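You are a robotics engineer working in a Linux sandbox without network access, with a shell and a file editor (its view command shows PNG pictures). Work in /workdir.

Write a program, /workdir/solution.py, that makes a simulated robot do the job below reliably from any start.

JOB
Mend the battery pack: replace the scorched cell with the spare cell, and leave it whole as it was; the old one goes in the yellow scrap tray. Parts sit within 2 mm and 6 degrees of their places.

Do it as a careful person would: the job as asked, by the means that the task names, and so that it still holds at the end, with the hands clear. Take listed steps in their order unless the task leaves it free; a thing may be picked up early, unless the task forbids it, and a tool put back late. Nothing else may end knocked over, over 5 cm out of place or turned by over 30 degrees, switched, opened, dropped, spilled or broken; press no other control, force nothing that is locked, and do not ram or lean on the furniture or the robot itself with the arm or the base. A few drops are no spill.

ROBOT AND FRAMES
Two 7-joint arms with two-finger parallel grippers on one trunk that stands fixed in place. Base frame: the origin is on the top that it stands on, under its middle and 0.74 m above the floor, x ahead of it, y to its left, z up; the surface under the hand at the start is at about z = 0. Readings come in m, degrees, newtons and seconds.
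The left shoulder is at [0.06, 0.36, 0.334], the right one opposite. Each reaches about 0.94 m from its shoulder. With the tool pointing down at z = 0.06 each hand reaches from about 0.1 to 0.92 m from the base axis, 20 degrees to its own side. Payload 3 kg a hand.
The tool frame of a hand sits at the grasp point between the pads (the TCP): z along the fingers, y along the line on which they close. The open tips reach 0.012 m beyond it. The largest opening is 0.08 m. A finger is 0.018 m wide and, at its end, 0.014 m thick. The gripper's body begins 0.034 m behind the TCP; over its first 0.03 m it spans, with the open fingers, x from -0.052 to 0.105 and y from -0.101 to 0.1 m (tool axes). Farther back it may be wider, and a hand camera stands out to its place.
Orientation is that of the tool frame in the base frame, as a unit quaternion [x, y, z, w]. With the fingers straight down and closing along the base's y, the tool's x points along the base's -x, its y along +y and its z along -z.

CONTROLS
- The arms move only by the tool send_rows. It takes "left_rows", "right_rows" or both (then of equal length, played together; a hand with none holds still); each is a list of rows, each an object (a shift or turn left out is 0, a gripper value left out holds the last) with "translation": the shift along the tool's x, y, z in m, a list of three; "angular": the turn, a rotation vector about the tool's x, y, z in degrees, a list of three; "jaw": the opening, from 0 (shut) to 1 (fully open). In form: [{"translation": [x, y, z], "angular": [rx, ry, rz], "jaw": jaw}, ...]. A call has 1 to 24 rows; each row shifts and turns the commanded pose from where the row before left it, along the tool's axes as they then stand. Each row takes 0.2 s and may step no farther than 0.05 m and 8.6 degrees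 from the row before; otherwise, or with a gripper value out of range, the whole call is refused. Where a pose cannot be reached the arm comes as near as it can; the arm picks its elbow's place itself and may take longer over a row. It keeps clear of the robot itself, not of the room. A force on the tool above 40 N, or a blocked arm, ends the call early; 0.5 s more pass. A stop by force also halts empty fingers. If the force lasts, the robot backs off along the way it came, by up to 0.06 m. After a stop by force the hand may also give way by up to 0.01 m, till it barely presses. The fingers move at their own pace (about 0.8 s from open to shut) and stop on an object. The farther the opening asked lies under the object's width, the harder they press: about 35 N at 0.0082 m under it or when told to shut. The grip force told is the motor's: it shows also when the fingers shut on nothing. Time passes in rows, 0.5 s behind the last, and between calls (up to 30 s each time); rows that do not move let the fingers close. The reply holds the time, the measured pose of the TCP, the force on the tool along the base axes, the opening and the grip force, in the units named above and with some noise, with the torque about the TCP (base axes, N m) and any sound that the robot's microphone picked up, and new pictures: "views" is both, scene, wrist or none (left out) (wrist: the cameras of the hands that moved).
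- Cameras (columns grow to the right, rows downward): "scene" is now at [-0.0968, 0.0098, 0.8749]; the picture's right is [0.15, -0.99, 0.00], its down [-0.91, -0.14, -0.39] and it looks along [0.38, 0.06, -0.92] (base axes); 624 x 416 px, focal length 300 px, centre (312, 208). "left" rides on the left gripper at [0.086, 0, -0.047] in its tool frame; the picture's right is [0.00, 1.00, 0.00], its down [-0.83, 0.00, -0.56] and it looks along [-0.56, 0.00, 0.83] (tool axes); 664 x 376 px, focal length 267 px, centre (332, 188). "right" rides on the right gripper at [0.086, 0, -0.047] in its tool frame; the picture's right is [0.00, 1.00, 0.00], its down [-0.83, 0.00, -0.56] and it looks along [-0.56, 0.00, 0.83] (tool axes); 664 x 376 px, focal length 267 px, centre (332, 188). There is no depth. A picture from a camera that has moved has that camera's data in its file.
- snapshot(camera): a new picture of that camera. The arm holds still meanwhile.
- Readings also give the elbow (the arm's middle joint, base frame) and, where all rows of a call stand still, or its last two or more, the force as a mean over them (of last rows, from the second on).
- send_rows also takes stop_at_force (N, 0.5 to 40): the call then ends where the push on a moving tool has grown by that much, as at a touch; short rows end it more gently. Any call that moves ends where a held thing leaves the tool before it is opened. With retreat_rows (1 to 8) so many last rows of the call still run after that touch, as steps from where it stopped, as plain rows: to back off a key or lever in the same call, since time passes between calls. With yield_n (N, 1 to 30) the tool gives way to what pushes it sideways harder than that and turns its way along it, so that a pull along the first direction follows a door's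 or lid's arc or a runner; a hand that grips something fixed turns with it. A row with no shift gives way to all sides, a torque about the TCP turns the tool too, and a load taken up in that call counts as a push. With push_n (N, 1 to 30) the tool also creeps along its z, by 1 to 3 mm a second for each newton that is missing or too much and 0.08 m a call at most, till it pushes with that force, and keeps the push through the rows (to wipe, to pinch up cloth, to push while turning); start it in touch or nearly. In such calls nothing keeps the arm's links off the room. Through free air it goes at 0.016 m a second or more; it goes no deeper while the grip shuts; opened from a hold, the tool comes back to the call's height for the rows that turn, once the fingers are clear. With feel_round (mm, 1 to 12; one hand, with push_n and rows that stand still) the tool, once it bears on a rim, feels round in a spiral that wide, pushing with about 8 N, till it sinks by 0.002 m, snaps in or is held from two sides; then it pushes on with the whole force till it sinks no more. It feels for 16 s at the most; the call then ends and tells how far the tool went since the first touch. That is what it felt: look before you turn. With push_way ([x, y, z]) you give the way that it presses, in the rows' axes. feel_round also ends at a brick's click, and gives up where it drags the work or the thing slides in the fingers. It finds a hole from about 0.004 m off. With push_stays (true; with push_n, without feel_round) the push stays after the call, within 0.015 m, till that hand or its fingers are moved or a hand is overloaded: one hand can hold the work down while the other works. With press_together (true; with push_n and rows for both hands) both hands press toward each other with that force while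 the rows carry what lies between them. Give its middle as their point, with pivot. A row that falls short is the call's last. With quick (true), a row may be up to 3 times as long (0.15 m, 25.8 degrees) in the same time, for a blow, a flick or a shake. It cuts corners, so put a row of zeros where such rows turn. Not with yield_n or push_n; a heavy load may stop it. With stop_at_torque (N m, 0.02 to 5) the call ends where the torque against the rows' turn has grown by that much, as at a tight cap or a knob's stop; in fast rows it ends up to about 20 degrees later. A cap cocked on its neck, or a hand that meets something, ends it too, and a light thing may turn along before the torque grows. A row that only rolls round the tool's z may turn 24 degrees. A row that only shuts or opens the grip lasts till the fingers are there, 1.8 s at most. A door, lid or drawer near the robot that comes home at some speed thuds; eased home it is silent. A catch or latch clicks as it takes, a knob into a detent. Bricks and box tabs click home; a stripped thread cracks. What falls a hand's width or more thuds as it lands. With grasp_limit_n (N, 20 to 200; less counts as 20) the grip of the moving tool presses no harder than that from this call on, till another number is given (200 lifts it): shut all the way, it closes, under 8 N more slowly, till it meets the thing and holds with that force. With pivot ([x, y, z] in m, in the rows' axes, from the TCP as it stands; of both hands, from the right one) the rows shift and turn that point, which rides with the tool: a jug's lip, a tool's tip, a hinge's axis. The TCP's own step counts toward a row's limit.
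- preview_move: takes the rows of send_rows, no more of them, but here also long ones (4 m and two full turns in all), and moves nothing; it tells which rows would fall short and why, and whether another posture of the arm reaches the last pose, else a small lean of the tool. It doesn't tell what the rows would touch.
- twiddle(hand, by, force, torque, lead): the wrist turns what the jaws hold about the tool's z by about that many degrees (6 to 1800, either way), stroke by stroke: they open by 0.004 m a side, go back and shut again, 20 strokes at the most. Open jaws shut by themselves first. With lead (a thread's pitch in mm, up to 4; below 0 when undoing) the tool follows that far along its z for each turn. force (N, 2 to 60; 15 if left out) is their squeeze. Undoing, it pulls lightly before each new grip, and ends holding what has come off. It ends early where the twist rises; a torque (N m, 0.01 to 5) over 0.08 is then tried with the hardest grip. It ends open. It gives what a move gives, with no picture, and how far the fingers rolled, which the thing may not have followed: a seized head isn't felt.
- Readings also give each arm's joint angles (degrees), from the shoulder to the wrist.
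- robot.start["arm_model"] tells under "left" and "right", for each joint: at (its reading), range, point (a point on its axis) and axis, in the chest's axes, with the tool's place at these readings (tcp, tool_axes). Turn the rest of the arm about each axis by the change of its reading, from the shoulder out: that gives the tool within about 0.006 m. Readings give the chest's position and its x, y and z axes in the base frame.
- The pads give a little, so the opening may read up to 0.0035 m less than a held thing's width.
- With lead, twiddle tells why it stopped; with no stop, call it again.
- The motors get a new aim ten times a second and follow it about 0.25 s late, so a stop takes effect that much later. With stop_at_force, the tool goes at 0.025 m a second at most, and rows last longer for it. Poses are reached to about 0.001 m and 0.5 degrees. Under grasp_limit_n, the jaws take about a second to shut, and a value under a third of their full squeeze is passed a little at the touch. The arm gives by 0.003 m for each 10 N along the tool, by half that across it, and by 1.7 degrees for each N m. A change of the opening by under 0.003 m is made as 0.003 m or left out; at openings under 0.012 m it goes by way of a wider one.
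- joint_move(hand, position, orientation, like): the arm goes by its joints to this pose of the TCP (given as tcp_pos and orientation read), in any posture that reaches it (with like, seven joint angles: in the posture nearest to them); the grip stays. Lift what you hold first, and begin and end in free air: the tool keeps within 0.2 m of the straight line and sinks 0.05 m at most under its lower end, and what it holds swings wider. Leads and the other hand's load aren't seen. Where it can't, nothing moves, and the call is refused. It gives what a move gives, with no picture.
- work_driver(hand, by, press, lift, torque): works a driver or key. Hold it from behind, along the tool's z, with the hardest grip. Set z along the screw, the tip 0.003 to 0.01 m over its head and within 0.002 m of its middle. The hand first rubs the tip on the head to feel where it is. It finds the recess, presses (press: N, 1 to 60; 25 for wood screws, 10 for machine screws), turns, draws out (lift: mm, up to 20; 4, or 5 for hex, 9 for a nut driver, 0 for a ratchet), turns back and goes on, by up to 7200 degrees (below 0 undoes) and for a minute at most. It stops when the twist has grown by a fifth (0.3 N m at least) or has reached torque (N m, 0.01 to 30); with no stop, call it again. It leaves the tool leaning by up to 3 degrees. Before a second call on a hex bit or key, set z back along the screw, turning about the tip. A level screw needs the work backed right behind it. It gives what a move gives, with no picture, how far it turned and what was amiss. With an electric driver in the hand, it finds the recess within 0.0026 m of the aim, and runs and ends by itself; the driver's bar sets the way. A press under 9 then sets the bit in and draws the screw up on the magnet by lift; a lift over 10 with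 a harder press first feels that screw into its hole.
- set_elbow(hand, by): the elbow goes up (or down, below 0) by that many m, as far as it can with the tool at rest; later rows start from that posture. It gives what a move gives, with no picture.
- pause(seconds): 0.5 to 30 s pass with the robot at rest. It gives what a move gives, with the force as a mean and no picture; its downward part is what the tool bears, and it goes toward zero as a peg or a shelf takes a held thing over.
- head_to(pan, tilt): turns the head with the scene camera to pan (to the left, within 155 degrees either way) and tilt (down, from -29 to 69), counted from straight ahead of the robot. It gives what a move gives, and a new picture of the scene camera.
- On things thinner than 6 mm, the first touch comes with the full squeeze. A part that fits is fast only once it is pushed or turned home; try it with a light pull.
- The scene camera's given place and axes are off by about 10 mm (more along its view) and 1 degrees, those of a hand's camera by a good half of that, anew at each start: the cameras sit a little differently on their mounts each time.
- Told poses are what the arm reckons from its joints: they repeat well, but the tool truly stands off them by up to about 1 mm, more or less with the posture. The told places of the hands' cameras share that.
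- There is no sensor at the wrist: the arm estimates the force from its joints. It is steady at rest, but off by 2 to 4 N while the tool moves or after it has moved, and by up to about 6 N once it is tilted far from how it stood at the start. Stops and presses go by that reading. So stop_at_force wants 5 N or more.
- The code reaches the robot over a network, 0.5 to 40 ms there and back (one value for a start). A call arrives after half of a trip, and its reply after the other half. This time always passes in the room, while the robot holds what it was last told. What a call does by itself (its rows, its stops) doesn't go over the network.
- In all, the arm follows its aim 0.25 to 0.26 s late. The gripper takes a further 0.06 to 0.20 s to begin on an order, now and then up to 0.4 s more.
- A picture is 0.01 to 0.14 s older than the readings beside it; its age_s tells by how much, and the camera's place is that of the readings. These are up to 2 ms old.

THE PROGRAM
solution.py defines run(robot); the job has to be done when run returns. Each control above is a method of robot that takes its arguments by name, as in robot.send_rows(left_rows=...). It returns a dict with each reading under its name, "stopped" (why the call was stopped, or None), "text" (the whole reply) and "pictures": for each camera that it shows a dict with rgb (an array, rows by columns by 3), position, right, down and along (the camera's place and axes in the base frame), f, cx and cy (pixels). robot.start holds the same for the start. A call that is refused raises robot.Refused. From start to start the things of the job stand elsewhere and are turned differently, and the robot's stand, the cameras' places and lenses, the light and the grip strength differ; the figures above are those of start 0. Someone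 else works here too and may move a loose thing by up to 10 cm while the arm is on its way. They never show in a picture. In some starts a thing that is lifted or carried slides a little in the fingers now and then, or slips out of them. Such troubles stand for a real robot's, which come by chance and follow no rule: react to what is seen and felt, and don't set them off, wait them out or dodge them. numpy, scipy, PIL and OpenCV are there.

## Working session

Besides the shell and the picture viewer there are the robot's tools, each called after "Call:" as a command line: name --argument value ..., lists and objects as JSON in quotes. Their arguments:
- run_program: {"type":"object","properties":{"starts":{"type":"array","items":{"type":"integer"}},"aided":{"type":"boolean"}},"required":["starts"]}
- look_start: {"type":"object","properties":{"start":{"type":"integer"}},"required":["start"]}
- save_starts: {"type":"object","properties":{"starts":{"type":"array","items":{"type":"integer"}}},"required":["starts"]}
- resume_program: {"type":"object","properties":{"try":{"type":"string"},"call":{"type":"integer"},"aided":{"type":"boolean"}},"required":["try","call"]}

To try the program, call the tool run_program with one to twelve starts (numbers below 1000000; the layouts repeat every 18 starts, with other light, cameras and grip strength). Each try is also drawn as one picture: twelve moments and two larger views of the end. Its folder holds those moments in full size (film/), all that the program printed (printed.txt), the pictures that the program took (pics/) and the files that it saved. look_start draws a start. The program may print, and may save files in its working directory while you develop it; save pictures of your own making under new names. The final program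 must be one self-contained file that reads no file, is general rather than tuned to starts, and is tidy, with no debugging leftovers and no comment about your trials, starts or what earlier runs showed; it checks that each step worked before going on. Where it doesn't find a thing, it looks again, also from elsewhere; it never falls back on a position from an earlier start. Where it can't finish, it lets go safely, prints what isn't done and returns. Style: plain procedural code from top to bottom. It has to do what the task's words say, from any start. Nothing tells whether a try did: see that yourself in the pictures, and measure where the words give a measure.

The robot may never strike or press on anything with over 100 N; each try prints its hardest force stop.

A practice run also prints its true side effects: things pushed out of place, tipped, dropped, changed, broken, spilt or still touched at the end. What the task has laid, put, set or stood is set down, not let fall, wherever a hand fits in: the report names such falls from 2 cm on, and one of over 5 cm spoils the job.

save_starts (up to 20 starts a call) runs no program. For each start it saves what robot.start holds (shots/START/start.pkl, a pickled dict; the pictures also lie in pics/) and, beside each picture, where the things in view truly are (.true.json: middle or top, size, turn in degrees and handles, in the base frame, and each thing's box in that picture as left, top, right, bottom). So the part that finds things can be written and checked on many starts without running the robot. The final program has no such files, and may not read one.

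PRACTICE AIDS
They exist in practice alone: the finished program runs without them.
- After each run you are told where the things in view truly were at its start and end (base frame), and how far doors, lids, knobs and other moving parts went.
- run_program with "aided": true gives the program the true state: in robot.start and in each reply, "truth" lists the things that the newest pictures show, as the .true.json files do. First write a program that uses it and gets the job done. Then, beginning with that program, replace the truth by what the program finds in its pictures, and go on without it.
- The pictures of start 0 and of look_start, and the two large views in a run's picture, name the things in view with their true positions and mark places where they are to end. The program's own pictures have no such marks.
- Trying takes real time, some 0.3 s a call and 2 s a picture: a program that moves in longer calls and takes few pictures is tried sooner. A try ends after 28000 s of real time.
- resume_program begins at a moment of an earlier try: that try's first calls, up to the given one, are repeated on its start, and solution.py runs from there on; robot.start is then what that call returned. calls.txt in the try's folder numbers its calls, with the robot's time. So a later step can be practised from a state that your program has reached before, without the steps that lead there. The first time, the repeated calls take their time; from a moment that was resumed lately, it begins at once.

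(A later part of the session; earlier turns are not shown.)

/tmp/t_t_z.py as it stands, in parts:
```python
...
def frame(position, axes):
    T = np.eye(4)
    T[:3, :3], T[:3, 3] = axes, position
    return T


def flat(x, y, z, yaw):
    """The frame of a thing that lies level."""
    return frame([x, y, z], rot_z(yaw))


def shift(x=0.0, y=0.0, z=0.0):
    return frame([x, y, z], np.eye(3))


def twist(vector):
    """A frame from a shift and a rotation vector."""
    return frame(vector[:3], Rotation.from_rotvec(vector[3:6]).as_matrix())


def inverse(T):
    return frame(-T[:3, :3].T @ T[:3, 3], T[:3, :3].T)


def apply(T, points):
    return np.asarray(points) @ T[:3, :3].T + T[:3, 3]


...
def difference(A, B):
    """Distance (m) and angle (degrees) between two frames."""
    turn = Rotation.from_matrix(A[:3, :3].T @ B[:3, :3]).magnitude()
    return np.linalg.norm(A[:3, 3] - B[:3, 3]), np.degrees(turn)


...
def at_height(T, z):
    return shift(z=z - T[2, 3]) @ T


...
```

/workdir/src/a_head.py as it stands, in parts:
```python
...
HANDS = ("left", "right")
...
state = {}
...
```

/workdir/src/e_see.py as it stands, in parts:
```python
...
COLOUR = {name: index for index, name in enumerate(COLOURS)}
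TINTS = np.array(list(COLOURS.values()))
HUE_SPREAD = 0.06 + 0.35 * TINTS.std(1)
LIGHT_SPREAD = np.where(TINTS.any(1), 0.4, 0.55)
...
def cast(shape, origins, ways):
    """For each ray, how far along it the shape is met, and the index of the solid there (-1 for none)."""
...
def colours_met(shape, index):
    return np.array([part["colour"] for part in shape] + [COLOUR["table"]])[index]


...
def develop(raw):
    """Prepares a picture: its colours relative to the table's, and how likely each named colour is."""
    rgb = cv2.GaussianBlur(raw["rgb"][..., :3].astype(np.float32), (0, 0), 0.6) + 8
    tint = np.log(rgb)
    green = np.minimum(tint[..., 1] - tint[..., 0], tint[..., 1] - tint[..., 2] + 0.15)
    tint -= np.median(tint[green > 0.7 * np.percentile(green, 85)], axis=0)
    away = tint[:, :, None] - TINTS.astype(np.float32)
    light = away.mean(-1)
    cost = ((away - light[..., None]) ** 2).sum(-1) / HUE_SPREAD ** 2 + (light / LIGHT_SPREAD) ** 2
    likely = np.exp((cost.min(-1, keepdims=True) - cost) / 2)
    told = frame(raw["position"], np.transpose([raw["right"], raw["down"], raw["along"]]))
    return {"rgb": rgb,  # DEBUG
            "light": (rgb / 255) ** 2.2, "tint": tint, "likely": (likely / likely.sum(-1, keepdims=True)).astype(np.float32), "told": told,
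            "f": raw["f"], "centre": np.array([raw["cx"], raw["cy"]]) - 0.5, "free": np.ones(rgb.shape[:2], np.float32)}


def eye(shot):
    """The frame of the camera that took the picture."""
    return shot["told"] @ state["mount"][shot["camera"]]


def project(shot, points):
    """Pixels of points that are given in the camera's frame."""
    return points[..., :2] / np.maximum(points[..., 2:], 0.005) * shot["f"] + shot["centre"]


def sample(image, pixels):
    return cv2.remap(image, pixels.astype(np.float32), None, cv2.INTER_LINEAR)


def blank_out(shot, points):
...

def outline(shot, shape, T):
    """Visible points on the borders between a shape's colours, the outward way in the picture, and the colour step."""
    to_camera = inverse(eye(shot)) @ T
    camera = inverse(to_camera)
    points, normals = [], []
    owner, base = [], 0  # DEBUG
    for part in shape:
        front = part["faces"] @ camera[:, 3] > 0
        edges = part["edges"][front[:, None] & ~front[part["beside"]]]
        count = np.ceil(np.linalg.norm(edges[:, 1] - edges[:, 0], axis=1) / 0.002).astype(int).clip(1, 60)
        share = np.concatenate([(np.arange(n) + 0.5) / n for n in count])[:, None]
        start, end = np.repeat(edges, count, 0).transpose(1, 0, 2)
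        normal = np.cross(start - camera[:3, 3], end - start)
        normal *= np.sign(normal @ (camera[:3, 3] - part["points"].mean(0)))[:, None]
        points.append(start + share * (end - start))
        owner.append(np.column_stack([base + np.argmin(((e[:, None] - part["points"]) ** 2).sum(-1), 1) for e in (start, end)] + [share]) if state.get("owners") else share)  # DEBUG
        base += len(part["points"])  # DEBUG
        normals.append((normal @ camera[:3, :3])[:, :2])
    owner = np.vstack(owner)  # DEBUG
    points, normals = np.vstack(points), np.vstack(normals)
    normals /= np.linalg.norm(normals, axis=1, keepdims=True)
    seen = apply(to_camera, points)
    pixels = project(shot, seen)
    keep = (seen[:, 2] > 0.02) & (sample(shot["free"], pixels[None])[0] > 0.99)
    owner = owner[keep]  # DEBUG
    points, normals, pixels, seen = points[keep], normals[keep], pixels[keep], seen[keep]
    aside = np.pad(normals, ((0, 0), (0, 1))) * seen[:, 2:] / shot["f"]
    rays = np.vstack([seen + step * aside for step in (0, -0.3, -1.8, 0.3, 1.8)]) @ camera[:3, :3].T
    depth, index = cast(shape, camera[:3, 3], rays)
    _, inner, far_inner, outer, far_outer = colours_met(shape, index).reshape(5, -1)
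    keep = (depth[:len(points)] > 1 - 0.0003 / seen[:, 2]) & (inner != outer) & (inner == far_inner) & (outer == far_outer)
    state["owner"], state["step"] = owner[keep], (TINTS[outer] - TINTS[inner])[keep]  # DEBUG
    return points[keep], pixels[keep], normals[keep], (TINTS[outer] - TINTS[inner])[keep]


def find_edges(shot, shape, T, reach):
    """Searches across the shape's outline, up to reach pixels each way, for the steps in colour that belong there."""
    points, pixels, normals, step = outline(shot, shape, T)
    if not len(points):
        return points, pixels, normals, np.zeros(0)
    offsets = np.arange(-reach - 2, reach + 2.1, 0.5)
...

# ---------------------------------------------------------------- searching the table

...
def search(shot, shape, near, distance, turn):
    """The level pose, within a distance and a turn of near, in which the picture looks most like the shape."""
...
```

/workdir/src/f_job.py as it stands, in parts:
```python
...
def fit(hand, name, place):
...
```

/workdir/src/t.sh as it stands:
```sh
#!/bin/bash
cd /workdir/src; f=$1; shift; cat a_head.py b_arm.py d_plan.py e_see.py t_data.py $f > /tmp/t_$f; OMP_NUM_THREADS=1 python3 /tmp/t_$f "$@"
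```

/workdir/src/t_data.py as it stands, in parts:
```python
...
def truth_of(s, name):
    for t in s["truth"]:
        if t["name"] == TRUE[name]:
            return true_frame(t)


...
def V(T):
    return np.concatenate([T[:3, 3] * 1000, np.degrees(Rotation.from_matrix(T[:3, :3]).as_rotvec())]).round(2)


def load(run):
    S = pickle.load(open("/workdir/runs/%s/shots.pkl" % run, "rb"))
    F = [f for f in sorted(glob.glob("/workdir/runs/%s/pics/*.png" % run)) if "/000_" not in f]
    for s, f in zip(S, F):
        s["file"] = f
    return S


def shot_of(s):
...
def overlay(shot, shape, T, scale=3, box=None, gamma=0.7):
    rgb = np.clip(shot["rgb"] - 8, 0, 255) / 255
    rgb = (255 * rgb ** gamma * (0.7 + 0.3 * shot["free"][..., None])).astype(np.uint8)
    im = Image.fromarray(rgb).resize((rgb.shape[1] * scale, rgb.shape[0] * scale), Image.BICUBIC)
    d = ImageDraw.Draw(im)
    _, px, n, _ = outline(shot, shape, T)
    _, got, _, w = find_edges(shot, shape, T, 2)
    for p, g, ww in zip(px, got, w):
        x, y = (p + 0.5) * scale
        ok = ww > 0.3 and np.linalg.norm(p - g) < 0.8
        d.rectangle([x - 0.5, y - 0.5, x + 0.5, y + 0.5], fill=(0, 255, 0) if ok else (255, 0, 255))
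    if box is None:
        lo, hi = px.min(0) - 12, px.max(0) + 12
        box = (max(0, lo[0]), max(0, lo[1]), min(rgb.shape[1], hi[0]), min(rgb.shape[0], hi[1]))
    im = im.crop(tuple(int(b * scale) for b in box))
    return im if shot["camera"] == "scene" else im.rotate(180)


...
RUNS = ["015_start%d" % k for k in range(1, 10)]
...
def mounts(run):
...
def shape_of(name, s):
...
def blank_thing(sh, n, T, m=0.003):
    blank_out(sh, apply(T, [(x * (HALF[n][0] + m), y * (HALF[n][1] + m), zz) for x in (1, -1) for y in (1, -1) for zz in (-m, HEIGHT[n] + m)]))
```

View /workdir/v/a1.png

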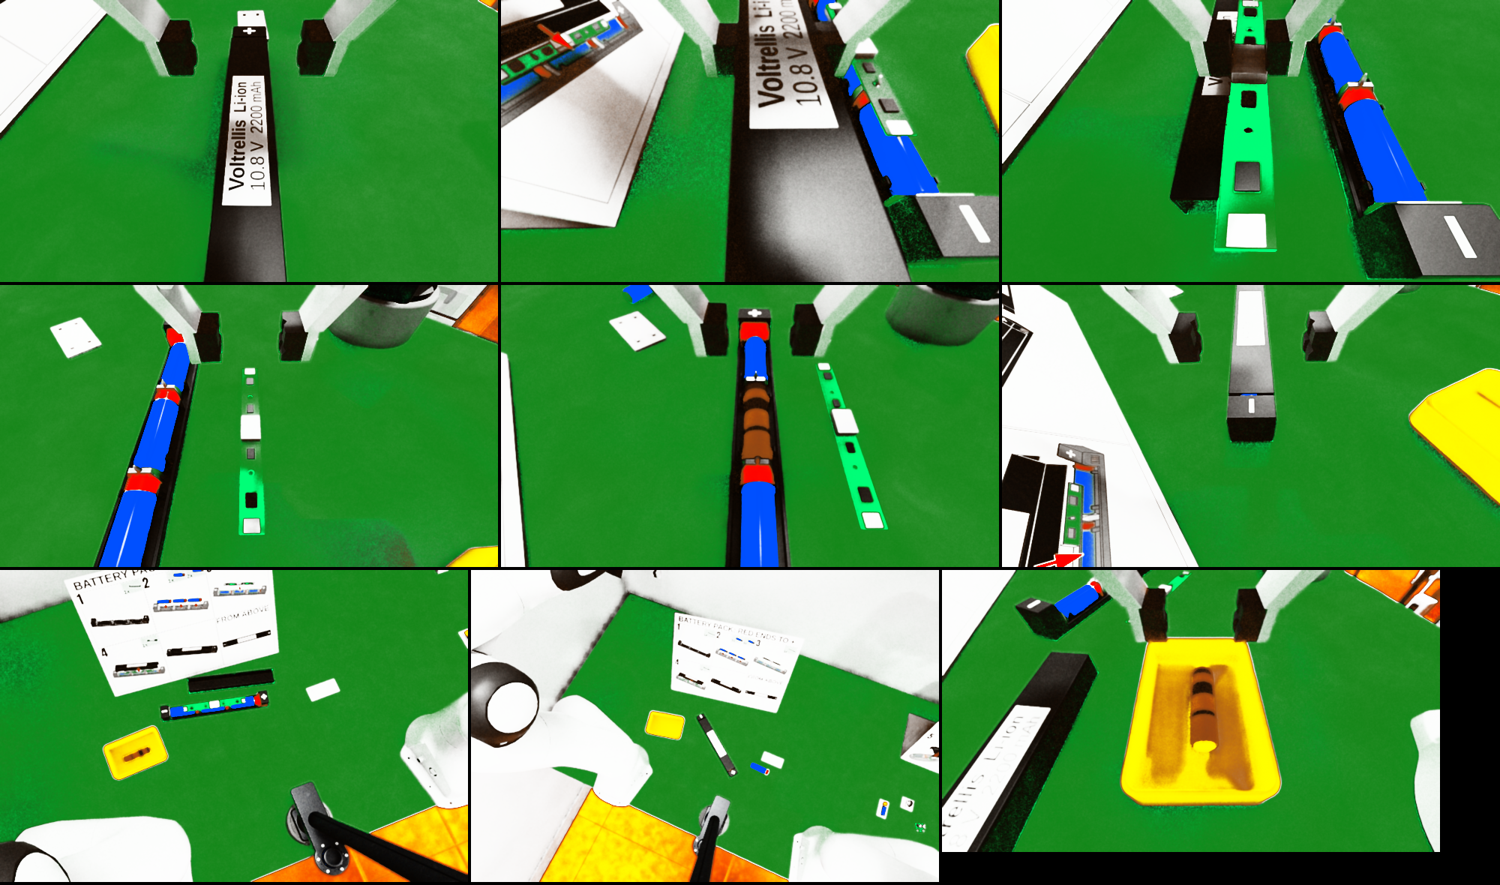

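```bash
cd /workdir/src; python3 - <<'E'
s=open('e_see.py').read()
a=s.index("def outline("); b=s.index("# ---------------------------------------------------------------- searching")
s=s[:a]+'''def outline(shot, shape, T):
    """The visible points on the borders between a shape's colours.

    With each come its pixel, the outward way there, the step in colour, and whether the border runs crosswise."""
    to_camera = inverse(eye(shot)) @ T
    camera = inverse(to_camera)
    points, normals, cross = [], [], []
    for part in shape:
        front = part["faces"] @ camera[:, 3] > 0
        edges = part["edges"][front[:, None] & ~front[part["beside"]]]
        count = np.ceil(np.linalg.norm(edges[:, 1] - edges[:, 0], axis=1) / 0.002).astype(int).clip(1, 120)
        share = np.concatenate([(np.arange(n) + 0.5) / n for n in count])[:, None]
        start, end = np.repeat(edges, count, 0).transpose(1, 0, 2)
        normal = np.cross(start - camera[:3, 3], end - start)
        normal *= (np.sign(normal @ (camera[:3, 3] - part["points"].mean(0))) / np.linalg.norm(normal, axis=1))[:, None]
        points.append(start + share * (end - start))
        normals.append((normal @ camera[:3, :3])[:, :2])
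        cross.append(abs(normal[:, 0]) > 0.3)
    points, normals, cross = np.vstack(points), np.vstack(normals), np.concatenate(cross)
    normals /= np.linalg.norm(normals, axis=1, keepdims=True)
    seen = apply(to_camera, points)
    pixels = project(shot, seen)
    aside = np.pad(normals, ((0, 0), (0, 1))) * seen[:, 2:] / shot["f"]
    rays = np.vstack([seen + step * aside for step in (0, -0.3, -1.8, 0.3, 1.8)]) @ camera[:3, :3].T
    depth, index = cast(shape, camera[:3, 3], rays)
    _, inner, far_inner, outer, far_outer = colours_met(shape, index).reshape(5, -1)
    keep = ((seen[:, 2] > 0.02) & (depth[:len(points)] > 1 - 0.0003 / seen[:, 2])
            & (inner != outer) & (inner == far_inner) & (outer == far_outer))
    return points[keep], pixels[keep], normals[keep], (TINTS[outer] - TINTS[inner])[keep], cross[keep]


def contrast(shot, key, pixels, across, step):
    """How much the picture changes like the given steps in colour between two sides of each pixel."""
    sides = [pixels + across[:, None], pixels - across[:, None]]
    free = (sample(shot["free"], sides[0]) > 0.99) & (sample(shot["free"], sides[1]) > 0.99)
    change = sample(shot[key], sides[0]) - sample(shot[key], sides[1])
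    return np.einsum("nkc,nc->nk", change, step / (step ** 2).sum(1, keepdims=True)) * free


def find_edges(shot, shape, T, reach):
    """Searches across the shape's outline, up to reach pixels each way, for the steps in colour that belong there."""
    points, pixels, normals, step, cross = outline(shot, shape, T)
    free = sample(shot["free"], pixels[:, None])[:, 0] > 0.99
    points, pixels, normals, step, cross = points[free], pixels[free], normals[free], step[free], cross[free]
    offsets = np.arange(-reach - 0.5, reach + 0.6, 0.5)
    line = pixels[:, None] + offsets[:, None] * normals[:, None]
    rise, slope = contrast(shot, "tint", line[:, 1:-1], 1.5 * normals, step), contrast(shot, "light", line, normals, step)
    before, middle, after = slope[:, :-2], slope[:, 1:-1], slope[:, 2:]
    merit = np.clip(rise, 0, 0.7) * (middle >= before) * (middle > after) / (1 + (offsets[1:-1] / (reach + 1)) ** 2)
    best = np.arange(len(points)), merit.argmax(1)
    bend = np.minimum(before + after - 2 * middle, -1e-9)[best]
    offset = offsets[1 + best[1]] + np.clip((before - after)[best] / bend / 4, -0.25, 0.25)
    weight = np.clip(rise[best] / 0.15 - 1, 0, 1) * (merit[best] > 0)
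    return points, pixels + offset[:, None] * normals, normals, weight, cross


def adjust(shots, shape, T, loose, loose_mount=(0,) * 6, reaches=(8, 4, 2, 2), starts=None):
    """Fits the pose of a shape, and if that is loose the camera's mount, to the edges in the pictures.

    The two looseness vectors tell how far each may be off: shifts, then turns. Returns the pose and the quality,
    which is the share of the outline, both lengthwise and crosswise, that lies on edges."""
    scale, mount = np.concatenate([loose, loose_mount]), state["mount"][shots[0]["camera"]]
    active, change = scale > 0, np.zeros(12)

    def misses(values):
        change[active] = values * scale[active]
        state["mount"][shots[0]["camera"]] = mount @ twist(change[6:])
        pose = T @ twist(change)
        return np.concatenate([((project(shot, apply(inverse(eye(shot)) @ pose, points)) - pixels) * normals).sum(1)
                               for shot, (points, pixels, normals, _, _) in zip(shots, found)])

    values = np.zeros(active.sum())
    for reach in reaches:
        poses, starts = starts or [T @ twist(change)] * len(shots), None
        found = [find_edges(shot, shape, pose, reach) for shot, pose in zip(shots, poses)]
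        weight, cross = (np.concatenate([edges[i] for edges in found]) for i in (3, 4))
        miss = misses(values)
        slope = np.transpose([misses(values + step) - miss for step in np.eye(len(values)) / 100]) * 100
        for tolerance in np.geomspace(np.sqrt(np.average(miss ** 2, weights=weight + 1e-9)) + reach, 0.4 + reach / 10, 8) if len(miss) else ():
            trust = weight / (1 + (miss / tolerance) ** 2) ** 2
            values -= np.linalg.solve(slope.T * trust @ slope + np.eye(len(values)), slope.T @ (trust * miss) + values)
            miss = misses(values)
        misses(values)
    state["last"] = found, miss, weight  # DEBUG
    hits = (abs(miss) < 1) & (weight > 0.3)
    return T @ twist(change), np.sqrt(hits[cross].sum() / max(cross.sum(), 20) * hits[~cross].sum() / max((~cross).sum(), 40))


def slide(shot, shape, T, span):
    """Shifts a pose along the shape's length to where its crosswise borders show best."""
    points, _, normals, step, cross = outline(shot, shape, T)
    moves = np.arange(-span, span, 0.0004)
    pixels = project(shot, apply(inverse(eye(shot)) @ T, points[cross, None] + np.outer(moves, [1, 0, 0])))
    merit = np.clip(contrast(shot, "tint", pixels, 1.5 * normals[cross], step[cross]), -0.2, 0.6).sum(0)
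    return T @ shift(moves[np.argmax(merit - 20 * abs(moves))])


def refine(shot, shape, T, loose, span=0.035):
    """The best fit of a shape near a pose, and its quality."""
    fits = [adjust([shot], shape, T, loose)]
    moved = slide(shot, shape, fits[0][0], span)
    if difference(moved, fits[0][0])[0] > 0.0008:
        fits.append(adjust([shot], shape, T @ shift((inverse(T) @ moved)[0, 3]), loose, reaches=(4, 2, 2), starts=[moved]))
    return max(fits, key=lambda fit: fit[1])


'''+s[b:]
s=s.replace('''def sample(image, pixels):
    return''','''def sample(image, pixels):
    if not pixels.size:
        return np.zeros(pixels.shape[:2] + image.shape[2:])
    return''')
s=s.replace('''    told = frame(raw''','''    likely /= likely.sum(-1, keepdims=True)
    likely[..., GREYS] += 0.5 * likely[..., GREYS[::-1]]
    told = frame(raw''').replace('(likely / likely.sum(-1, keepdims=True)).astype','likely.astype')
s=s.replace('HUE_SPREAD = ','GREYS = [COLOUR["black"], COLOUR["white"]]\nHUE_SPREAD = ')
s+='''

def locate(shot, shape, near, distance=0.12, turn=90):
    """Finds a shape that lies level round about near. Returns its pose and the quality of the fit."""
    loose = (0.005, 0.005, 0.001 if shot["camera"] in state["trusted"] else 0.008, 0.003, 0.003, 0.04)
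    found, score = search(shot, shape, near, distance, turn)
    fits = [refine(shot, shape, found, loose)]
    state["score"] = score  # DEBUG
    if shot["camera"] != "scene" and difference(fits[0][0], near)[0] > 0.0015:
        fits.append(refine(shot, shape, near, loose))
    return max(fits, key=lambda fit: fit[1])
'''
open('e_see.py','w').write(s)
s=open('t_data.py').read()
s=s.replace("_, px, n, _ = outline(shot, shape, T)\n    _, got, _, w = find_edges(shot, shape, T, 2)","pts, got, _, w, _ = find_edges(shot, shape, T, 2)\n    px = project(shot, apply(inverse(eye(shot)) @ T, pts))")
s+='\nstate["trusted"] = set(HANDS)\n'
open('t_data.py','w').write(s)
E
cat > t_x.py <<'E'
rng = np.random.default_rng(0)
res = {}
for r in RUNS[int(sys.argv[1])::2]:
    mounts(r)
    for s in load(r):
        names = []
        w = s["tag"].split()
        if s["tag"] == "survey":
            names = [n for n in ("pack", "tray", "spare", "cover", "board") if n not in s["inside"]]
        elif w[0] == "above":
            names = ["pack" if w[1] in s["inside"] else w[1]]
        elif w[0] == "check" or s["tag"] == "pull":
            names = ["pack"]
        elif s["tag"] == "carry scorched":
            names = ["tray"]
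        elif w[0] == "carry" and truth_of(s, "pack") is not None and w[1] != "pack" and 0.06 < abs(apply(inverse(truth_of(s, "pack")), s["tool"][s["camera"]][:3, 3])[1]) < 0.07:
            names = ["pack"]
        if names:
            sh = shot_of(s)
            for h, n in s["held"].items():
                if truth_of(s, n) is not None:
                    blank_thing(sh, n, truth_of(s, n))
        for name in names:
            T = truth_of(s, name)
            if T is None:
                continue
            T = at_height(T, 0)
            shape = shape_of(name, s)
            near = shift(*rng.uniform(-0.07, 0.07, 2)) @ T @ flat(0, 0, 0, rng.uniform(-40, 40))
            t0 = time.time()
            F, q = locate(sh, shape, near, 0.12, 180 if name == "spare" else 90)
            t1, score = time.time(), state["score"]
            e1 = V(inverse(T) @ F)[[0, 1, 5]]
            gone = dict(sh, free=sh["free"].copy())
            if s["camera"] == "scene":
                blank_thing(gone, name, F, 0.008)
                if name != "pack" and truth_of(s, "pack") is not None:
                    blank_thing(gone, "pack", truth_of(s, "pack") @ inverse(T) @ F, 0.01)
                _, fq = locate(gone, shape, flat(0.33, 0.05, 0, 0), (0.28, 0.52), 180 if name == "spare" else 90)
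            else:
                blank_thing(gone, name, F, 0.004)
                _, fq = locate(gone, shape, near, 0.12, 180 if name == "spare" else 90)
            res.setdefault((s["tag"], name), []).append([score, q, state["score"], fq, *e1, t1 - t0])
            if (abs(e1).max() > 2.2 and s["camera"] != "scene") or abs(e1).max() > 45 or abs(e1[2]) > 6:
                print(s["file"][14:], s["tag"], name, "%.2f %.2f" % (score, q), e1)
pickle.dump(res, open("/tmp/res%s.pkl" % sys.argv[1], "wb"))
E
cat > t_r.py <<'E'
res = {}
for i in "01":
    for k, v in pickle.load(open("/tmp/res%s.pkl" % i, "rb")).items():
        res.setdefault(k, []).extend(v)
for k, v in res.items():
    v = np.array(v)
    print(*k, len(v), "score", np.sort(v[:, 0])[[0, 1 % len(v), -1]].round(2), "q", np.sort(v[:, 1])[[0, 1 % len(v), -1]].round(2), "false %.2f %.2f" % (v[:, 2].max(), v[:, 3].max()), "err", np.median(abs(v[:, 4:7]), 0).round(1), v[:, 7].mean().round(2))
E
(./t.sh t_x.py 1 > /tmp/o1 2>&1 &) ; sleep 1; ./t.sh t_x.py 0; sleep 5;  cat /tmp/o1; ./t.sh t_r.py
```

```text
015_start1/pics/105_right.png carry scorched tray 0.50 0.52 [ 8.09  0.53 -0.83]
015_start1/pics/107_right.png carry scorched tray 0.49 0.63 [ 8.66  0.28 -0.32]
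015_start3/pics/057_left.png pull pack 0.39 0.87 [5.91 6.39 0.41]
015_start5/pics/101_right.png above pack pack 0.47 0.57 [ 3.51 -1.25 -0.11]
015_start5/pics/112_right.png carry scorched tray 0.45 0.68 [ 6.13 -1.41 -0.23]
015_start7/pics/096_right.png above scorched pack 0.45 0.44 [ 3.05 -0.63 -0.32]
015_start7/pics/107_right.png carry scorched tray 0.44 0.71 [-2.85 -1.23 -0.45]
015_start7/pics/109_right.png carry scorched tray 0.44 0.62 [-3.28 -1.25 -0.47]
015_start7/pics/170_right.png carry cover pack 0.11 0.11 [-6.29 45.01 28.46]
015_start9/pics/119_right.png carry scorched tray 0.47 0.55 [ 3.63  0.77 -0.29]
015_start9/pics/121_right.png carry scorched tray 0.46 0.57 [ 3.76  0.65 -0.25]
015_start9/pics/152_left.png carry spare pack 0.30 0.29 [2.4  3.99 0.6 ]
015_start9/pics/253_scene.png survey pack 0.41 0.29 [31.31 68.96 -2.42]
015_start2/pics/091_right.png above scorched pack 0.49 0.55 [3.27 0.74 0.32]
015_start2/pics/107_right.png carry scorched tray 0.17 0.10 [58.99 24.88 43.25]
015_start4/pics/106_right.png carry scorched tray 0.49 0.56 [-1.6   3.27  0.08]
015_start6/pics/093_right.png carry scorched tray 0.45 0.69 [-3.48  1.56 -0.6 ]
015_start6/pics/095_right.png carry scorched tray 0.44 0.66 [-3.35  1.56 -0.54]
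015_start8/pics/098_right.png carry scorched tray 0.49 0.66 [ 4.17 -0.99  0.22]
015_start8/pics/177_right.png check cover pack 0.44 0.10 [ 79.59 166.94   0.53]
survey pack 22 score [0.41 0.46 0.67] q [0.29 0.78 1.  ] false 0.36 0.15 err [ 3.5 13.8  0.5] 0.17
survey spare 16 score [0.64 0.64 0.77] q [0.86 0.86 0.99] false 0.28 0.51 err [9.3 7.2 1.1] 0.04
above pack pack 21 score [0.42 0.44 0.71] q [0.57 0.58 0.99] false 0.45 0.18 err [0.9 0.6 0.2] 0.32
pull pack 9 score [0.39 0.43 0.49] q [0.84 0.84 0.89] false 0.40 0.09 err [0.3 1.2 0.2] 0.24
above board pack 9 score [0.24 0.26 0.41] q [0.81 0.84 0.9 ] false 0.11 0.19 err [0.6 0.7 0.1] 0.71
carry board pack 10 score [0.21 0.24 0.37] q [0.49 0.49 0.71] false 0.13 0.10 err [0.7 0.7 0.2] 0.55
above scorched pack 8 score [0.44 0.45 0.58] q [0.44 0.55 0.75] false 0.13 0.08 err [0.9 0.8 0.1] 0.46
carry scorched tray 15 score [0.17 0.44 0.5 ] q [0.1  0.52 0.73] false 0.21 0.08 err [3.5 1.2 0.3] 0.06
above spare spare 8 score [0.55 0.55 0.73] q [0.7  0.72 0.99] false 0.29 0.10 err [0.2 0.4 0.3] 0.06
carry spare pack 6 score [0.27 0.29 0.35] q [0.29 0.42 0.55] false 0.14 0.45 err [0.6 0.4 0.1] 0.45
check spare pack 6 score [0.45 0.49 0.6 ] q [0.7  0.76 0.8 ] false 0.13 0.14 err [0.5 0.4 0.2] 0.56
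above board board 6 score [0.37 0.46 0.63] q [0.8  0.82 0.96] false 0.21 0.27 err [0.8 0.7 0.1] 0.09
check board pack 6 score [0.39 0.41 0.53] q [0.83 0.87 0.9 ] false 0.11 0.20 err [0.5 0.7 0.2] 0.82
above cover cover 7 score [0.47 0.52 0.6 ] q [0.82 0.83 0.98] false 0.33 0.23 err [0.7 0.8 0.2] 0.09
carry cover pack 8 score [0.11 0.12 0.33] q [0.11 0.49 0.72] false 0.09 0.35 err [0.5 1.5 0.1] 0.8
check cover pack 6 score [0.44 0.51 0.56] q [0.1  0.84 0.96] false 0.44 0.96 err [0.3 0.9 0.2] 0.24
survey cover 7 score [0.59 0.61 0.66] q [0.9  0.95 1.  ] false 0.35 0.13 err [ 4.  14.5  0.6] 0.07
survey board 7 score [0.28 0.28 0.59] q [0.67 0.72 0.79] false 0.19 0.00 err [ 1.6 16.1  0.6] 0.06
above scorched scorched 1 score [0.33 0.33 0.33] q [0.65 0.65 0.65] false 0.25 0.00 err [0.8 1.6 0.1] 0.04
```

```bash
cd /workdir/src; wc -l *.py; cat a_head.py b_arm.py
```

```text
   85 a_head.py
  130 b_arm.py
  199 c_move.py
  139 d_plan.py
  315 e_see.py
  119 e_stub.py
  308 f_job.py
   16 t_cal.py
  239 t_data.py
    1 t_m.py
    9 t_park.py
   28 t_plan.py
    7 t_r.py
   13 t_reach.py
   14 t_reach2.py
   19 t_res.py
   46 t_x.py
   19 t_y.py
   10 t_z.py
 1716 total
"""Mend the battery pack: cover off, board off, swap the scorched cell, board and cover back on."""
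import time  # DEBUG
import cv2
import numpy as np
from scipy import ndimage
from scipy.optimize import least_squares
from scipy.sparse.csgraph import dijkstra
from scipy.spatial import ConvexHull
from scipy.spatial.transform import Rotation

HANDS = ("left", "right")
OTHER = {"left": "right", "right": "left"}
UP = np.array([0.0, 0.0, 1.0])
state = {}


class Trouble(Exception):
    """A step that did not work."""


# ---------------------------------------------------------------- geometry

def rot_z(degrees):
    c, s = np.cos(np.radians(degrees)), np.sin(np.radians(degrees))
    o = np.zeros_like(c)
    return np.stack([c, -s, o, s, c, o, o, o, o + 1], -1).reshape(np.shape(c) + (3, 3))


def rot_y(degrees):
    c, s = np.cos(np.radians(degrees)), np.sin(np.radians(degrees))
    o = np.zeros_like(c)
    return np.stack([c, o, s, o, o + 1, o, -s, o, c], -1).reshape(np.shape(c) + (3, 3))


def frame(position, axes):
    T = np.eye(4)
    T[:3, :3], T[:3, 3] = axes, position
    return T


def flat(x, y, z, yaw):
    """The frame of a thing that lies level."""
    return frame([x, y, z], rot_z(yaw))


def shift(x=0.0, y=0.0, z=0.0):
    return frame([x, y, z], np.eye(3))


def twist(vector):
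    """A frame from a shift and a rotation vector."""
    return frame(vector[:3], Rotation.from_rotvec(vector[3:6]).as_matrix())


def inverse(T):
    return frame(-T[:3, :3].T @ T[:3, 3], T[:3, :3].T)


def apply(T, points):
    return np.asarray(points) @ T[:3, :3].T + T[:3, 3]


def yaw_of(T):
    return np.degrees(np.arctan2(T[1, 1], T[0, 1])) - 90.0


def wrap(degrees):
    return (degrees + 180.0) % 360.0 - 180.0


def difference(A, B):
    """Distance (m) and angle (degrees) between two frames."""
    turn = Rotation.from_matrix(A[:3, :3].T @ B[:3, :3]).magnitude()
    return np.linalg.norm(A[:3, 3] - B[:3, 3]), np.degrees(turn)


def downward(x, y, z, heading, lean=0.0):
    """A tool frame with the fingers down; the hand camera looks towards heading."""
    return frame([x, y, z], rot_z(heading) @ rot_y(180.0 - lean))


def at_height(T, z):
    return shift(z=z - T[2, 3]) @ T


# ---------------------------------------------------------------- the arms' shape and reach
# The right arm is modelled; the left one is its mirror image.

MIRROR = {"right": np.array([1.0, 1.0, 1.0]), "left": np.array([1.0, -1.0, 1.0])}
SHOULDER = np.array([0.06, -0.36, 0.334])
UPPER_ARM = np.array([0.0825, 0.0, 0.316])
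FOREARM = np.array([-0.0825, 0.0, 0.384])
WRIST = np.array([-0.088, 0.0, 0.207])
LIMITS = np.array([[-164, 164], [-99, 99], [-164, 164], [6, 174], [-164, 164], [-33, 179], [-209, 119]])
SWIVELS = np.concatenate([np.arange(-4, 4.1, 0.5), np.arange(6, 51, 2.0), -np.arange(6, 51, 2.0)])
LINK_BALLS = [np.array(balls) for balls in (
    [(0, -0.065, 0, 0.062), (0, 0.065, 0, 0.062), (0, 0.03, -0.08, 0.065), (0, -0.03, -0.08, 0.06)],
    [(0, 0, 0.08, 0.07), (0, 0, 0.15, 0.062), (0.015, 0, 0.22, 0.066)],
    [(0, 0.055, 0, 0.06), (0, -0.055, 0, 0.06), (-0.05, 0, 0.06, 0.066), (-0.0825, 0, 0.13, 0.06),
     (-0.0825, 0, 0.19, 0.06)],
    [(0, 0.05, -0.15, 0.05), (0, 0.085, -0.1, 0.04), (0, 0.088, -0.05, 0.042), (0, 0.08, 0, 0.05)],
    [(0, 0.005, 0, 0.056), (-0.045, 0, 0, 0.056), (-0.088, 0, -0.04, 0.047), (-0.088, 0, 0.01, 0.049),
     (-0.088, 0, 0.06, 0.049)],
    [(0, -0.075, -0.066, 0.035), (0, -0.04, -0.066, 0.035), (0, 0.04, -0.066, 0.035), (0, 0.075, -0.066, 0.035),
     (0, 0, -0.115, 0.049), (-0.022, 0, -0.062, 0.033), (0.045, 0, -0.075, 0.02), (0.09, 0, -0.056, 0.022),
     (0, -0.035, -0.01, 0.022), (0, 0.035, -0.01, 0.022)])]
RADII = np.concatenate([balls[:, 3] for balls in LINK_BALLS])
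LINK = np.concatenate([[i] * len(balls) for i, balls in enumerate(LINK_BALLS)])
FIXED_BALLS = np.array(
    [(0.06, side * 0.36, z, r) for side in (1, -1) for z, r in ((0.03, 0.075), (0.1, 0.066), (0.18, 0.062))]
    + [(-0.02, side * y, 0.04, 0.075) for side in (1, -1) for y in (0.33, 0.39)]
    + [(0, 0, 0.02, 0.056), (0, 0, 0.07, 0.04), (0.05, 0.012, 0.098, 0.024), (0.05, -0.012, 0.098, 0.024),
       (0.015, 0, 0.1, 0.034)]
    + [(-0.18 * (z - 0.11), 0, z, 0.024) for z in np.arange(0.14, 0.85, 0.035)])
WALLS = np.array([0.72, 0.61])
NEIGHBOUR = np.array([0.4, -0.47, 0.28])
LEAFLET_HALF_WIDTH, LEAFLET_HEIGHT, LEAFLET_SLOPE = 0.21, 0.265, np.radians(62.0)
PARKED = np.array([20.0, -25.0, -24.0, 124.0, -10.0, 79.0, -2.0])


def link_frames(q):
    q = np.asarray(q, float)
    r1 = rot_z(q[..., 0])
    r3 = r1 @ rot_y(q[..., 1]) @ rot_z(q[..., 2])
    r4 = r3 @ rot_y(q[..., 3])
    r5 = r4 @ rot_z(q[..., 4])
    r6 = r5 @ rot_y(q[..., 5])
    elbow = SHOULDER + r3 @ UPPER_ARM
    wrist = elbow + r4 @ FOREARM
    shoulder = np.broadcast_to(SHOULDER, elbow.shape)
    return [(shoulder, r1), (shoulder, r3), (elbow, r4), (wrist, r5), (wrist, r6),
            (wrist + r6 @ WRIST, r6 @ rot_z(q[..., 6]))]


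def tool_at(hand, q):
    position, axes = link_frames(q)[-1]
    m = MIRROR[hand]
    return frame(position * m, axes * m * m[:, None])


def arm_balls(hand, q):
    balls = [p[..., None, :] + b[:, :3] @ np.swapaxes(axes, -1, -2) for (p, axes), b in zip(link_frames(q), LINK_BALLS)]
    return np.concatenate(balls, -2) * MIRROR[hand]


def postures(hand, T, rises=(0.0,)):
    """Sets of joint angles, the most natural first, that reach the tool frame raised by each of the rises."""
    m = MIRROR[hand]
    position, axes = T[:3, 3] * m, T[:3, :3] * m * m[:, None]
    out = position - WRIST[2] * axes[:, 2] - SHOULDER
    middle = wrap(np.degrees(np.arctan2(out[1], out[0])) - yaw_of(axes) + 45.0) - 45.0
    q7 = middle + SWIVELS[:, None] + np.zeros(len(rises))
    r6 = axes @ rot_z(-q7)
    reach = position + np.outer(rises, UP) - r6 @ WRIST - SHOULDER
    a, b = np.linalg.norm(UPPER_ARM), np.linalg.norm(FOREARM)
    bend = ((reach ** 2).sum(-1) - a * a - b * b) / (2 * a * b)
    q4 = np.degrees(np.arccos(np.clip(bend, -1, 1)) + np.arctan2(UPPER_ARM[0], UPPER_ARM[2])
                    - np.arctan2(FOREARM[0], FOREARM[2]))
    x4, _, z4 = np.moveaxis(rot_y(-q4) @ UPPER_ARM + FOREARM, -1, 0)
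    x6, y6, z6 = np.einsum("nkji,nkj->ink", r6, reach)
    q5 = np.degrees(np.arcsin(np.clip(-y6 / x4, -1, 1)))
    q6 = wrap(np.degrees(np.arctan2(x4 * np.cos(np.radians(q5)), z4) - np.arctan2(x6, z6)))
    r3 = r6 @ rot_y(-q6) @ rot_z(-q5) @ rot_y(-q4)
    sign = np.where(r3[..., 2, 0] <= 0, 1.0, -1.0)
    q2 = sign * np.degrees(np.arccos(np.clip(r3[..., 2, 2], -1, 1)))
    q1 = np.degrees(np.arctan2(sign * r3[..., 1, 2], sign * r3[..., 0, 2]))
    q3 = np.degrees(np.arctan2(sign * r3[..., 2, 1], -sign * r3[..., 2, 0]))
    q = np.stack([q1, q2, q3, q4, q5, q6, q7], -1)
    spare = np.minimum(q - LIMITS[:, 0], LIMITS[:, 1] - q)
    good = ((abs(bend) < 0.97) & (abs(q5) < 45) & (abs(q3) < np.maximum(45, 70 - 2 * abs(q2)))
            & (spare.min(-1) > 4) & (q4 + 0.15 * abs(q5) < 170)).all(-1)
    awkward = ((q3 / 30) ** 2 + (q5 / 30) ** 2 + (np.clip(7 - spare, 0, None) ** 2).sum(-1) / 4).sum(-1)
    return q[good][np.argsort(awkward[good])]


def ball_gap(A, a_radii, B, b_radii):
    distance = np.linalg.norm(A[..., :, None, :] - B[..., None, :, :], axis=-1)
    return (distance - a_radii[:, None] - b_radii).min((-1, -2))


def room_gap(balls, radii):
    """Gap to the leaflet's stand, the walls and the robot's fixed parts."""
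    beside = np.linalg.norm(np.clip((balls - NEIGHBOUR) * [-1, 1, 1], 0, None), axis=-1)
    gap = np.minimum((WALLS - balls[..., :2]).min(-1), beside)
    if state.get("leaflet") is not None:
        x, y, z = np.moveaxis(apply(inverse(state["leaflet"]), balls), -1, 0)
        face = z * np.cos(LEAFLET_SLOPE) - y * np.sin(LEAFLET_SLOPE)
        gap = np.minimum(gap, np.maximum(face, np.maximum(abs(x) - LEAFLET_HALF_WIDTH, z - LEAFLET_HEIGHT)))
    return np.minimum((gap - radii).min(-1), ball_gap(balls, radii, FIXED_BALLS[:, :3], FIXED_BALLS[:, 3]))


def clearance(hand, q, other_q=PARKED, load=0.0):
    """The least gap round the arm at these joint angles; load is the half length of what it holds."""
    balls = arm_balls(hand, q)
    outer, radii = balls[..., LINK >= 2, :], RADII[LINK >= 2]
    far, far_radii = balls[..., LINK >= 4, :], RADII[LINK >= 4]
    if load:
        position, axes = link_frames(q)[-1]
        line = np.outer(np.linspace(-1, 1, 7), [load, 0, 0]) + [0, 0, 0.008]
        held = (position[..., None, :] + line @ np.swapaxes(axes, -1, -2)) * MIRROR[hand]
        outer, radii = np.concatenate([outer, held], -2), np.append(radii, [0.022] * 7)
    gap = np.minimum(room_gap(outer, radii), ball_gap(outer, radii, arm_balls(OTHER[hand], other_q), RADII))
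    return np.minimum(gap, ball_gap(far, far_radii, balls[..., LINK <= 1, :], RADII[LINK <= 1]) + 0.01)


def posture(hand, T, rises=(0.0,), other_q=PARKED, load=0.0, margin=None):
    """The most natural of the postures that keep clear of everything, or None."""
    q = postures(hand, T, rises)
    for some in (q[:1], q[1::3]):
        if len(some):
            clear = clearance(hand, some, other_q, load).min(-1) > (margin or state["margin"])
            if clear.any():
                return some[clear][0]
    return None
```

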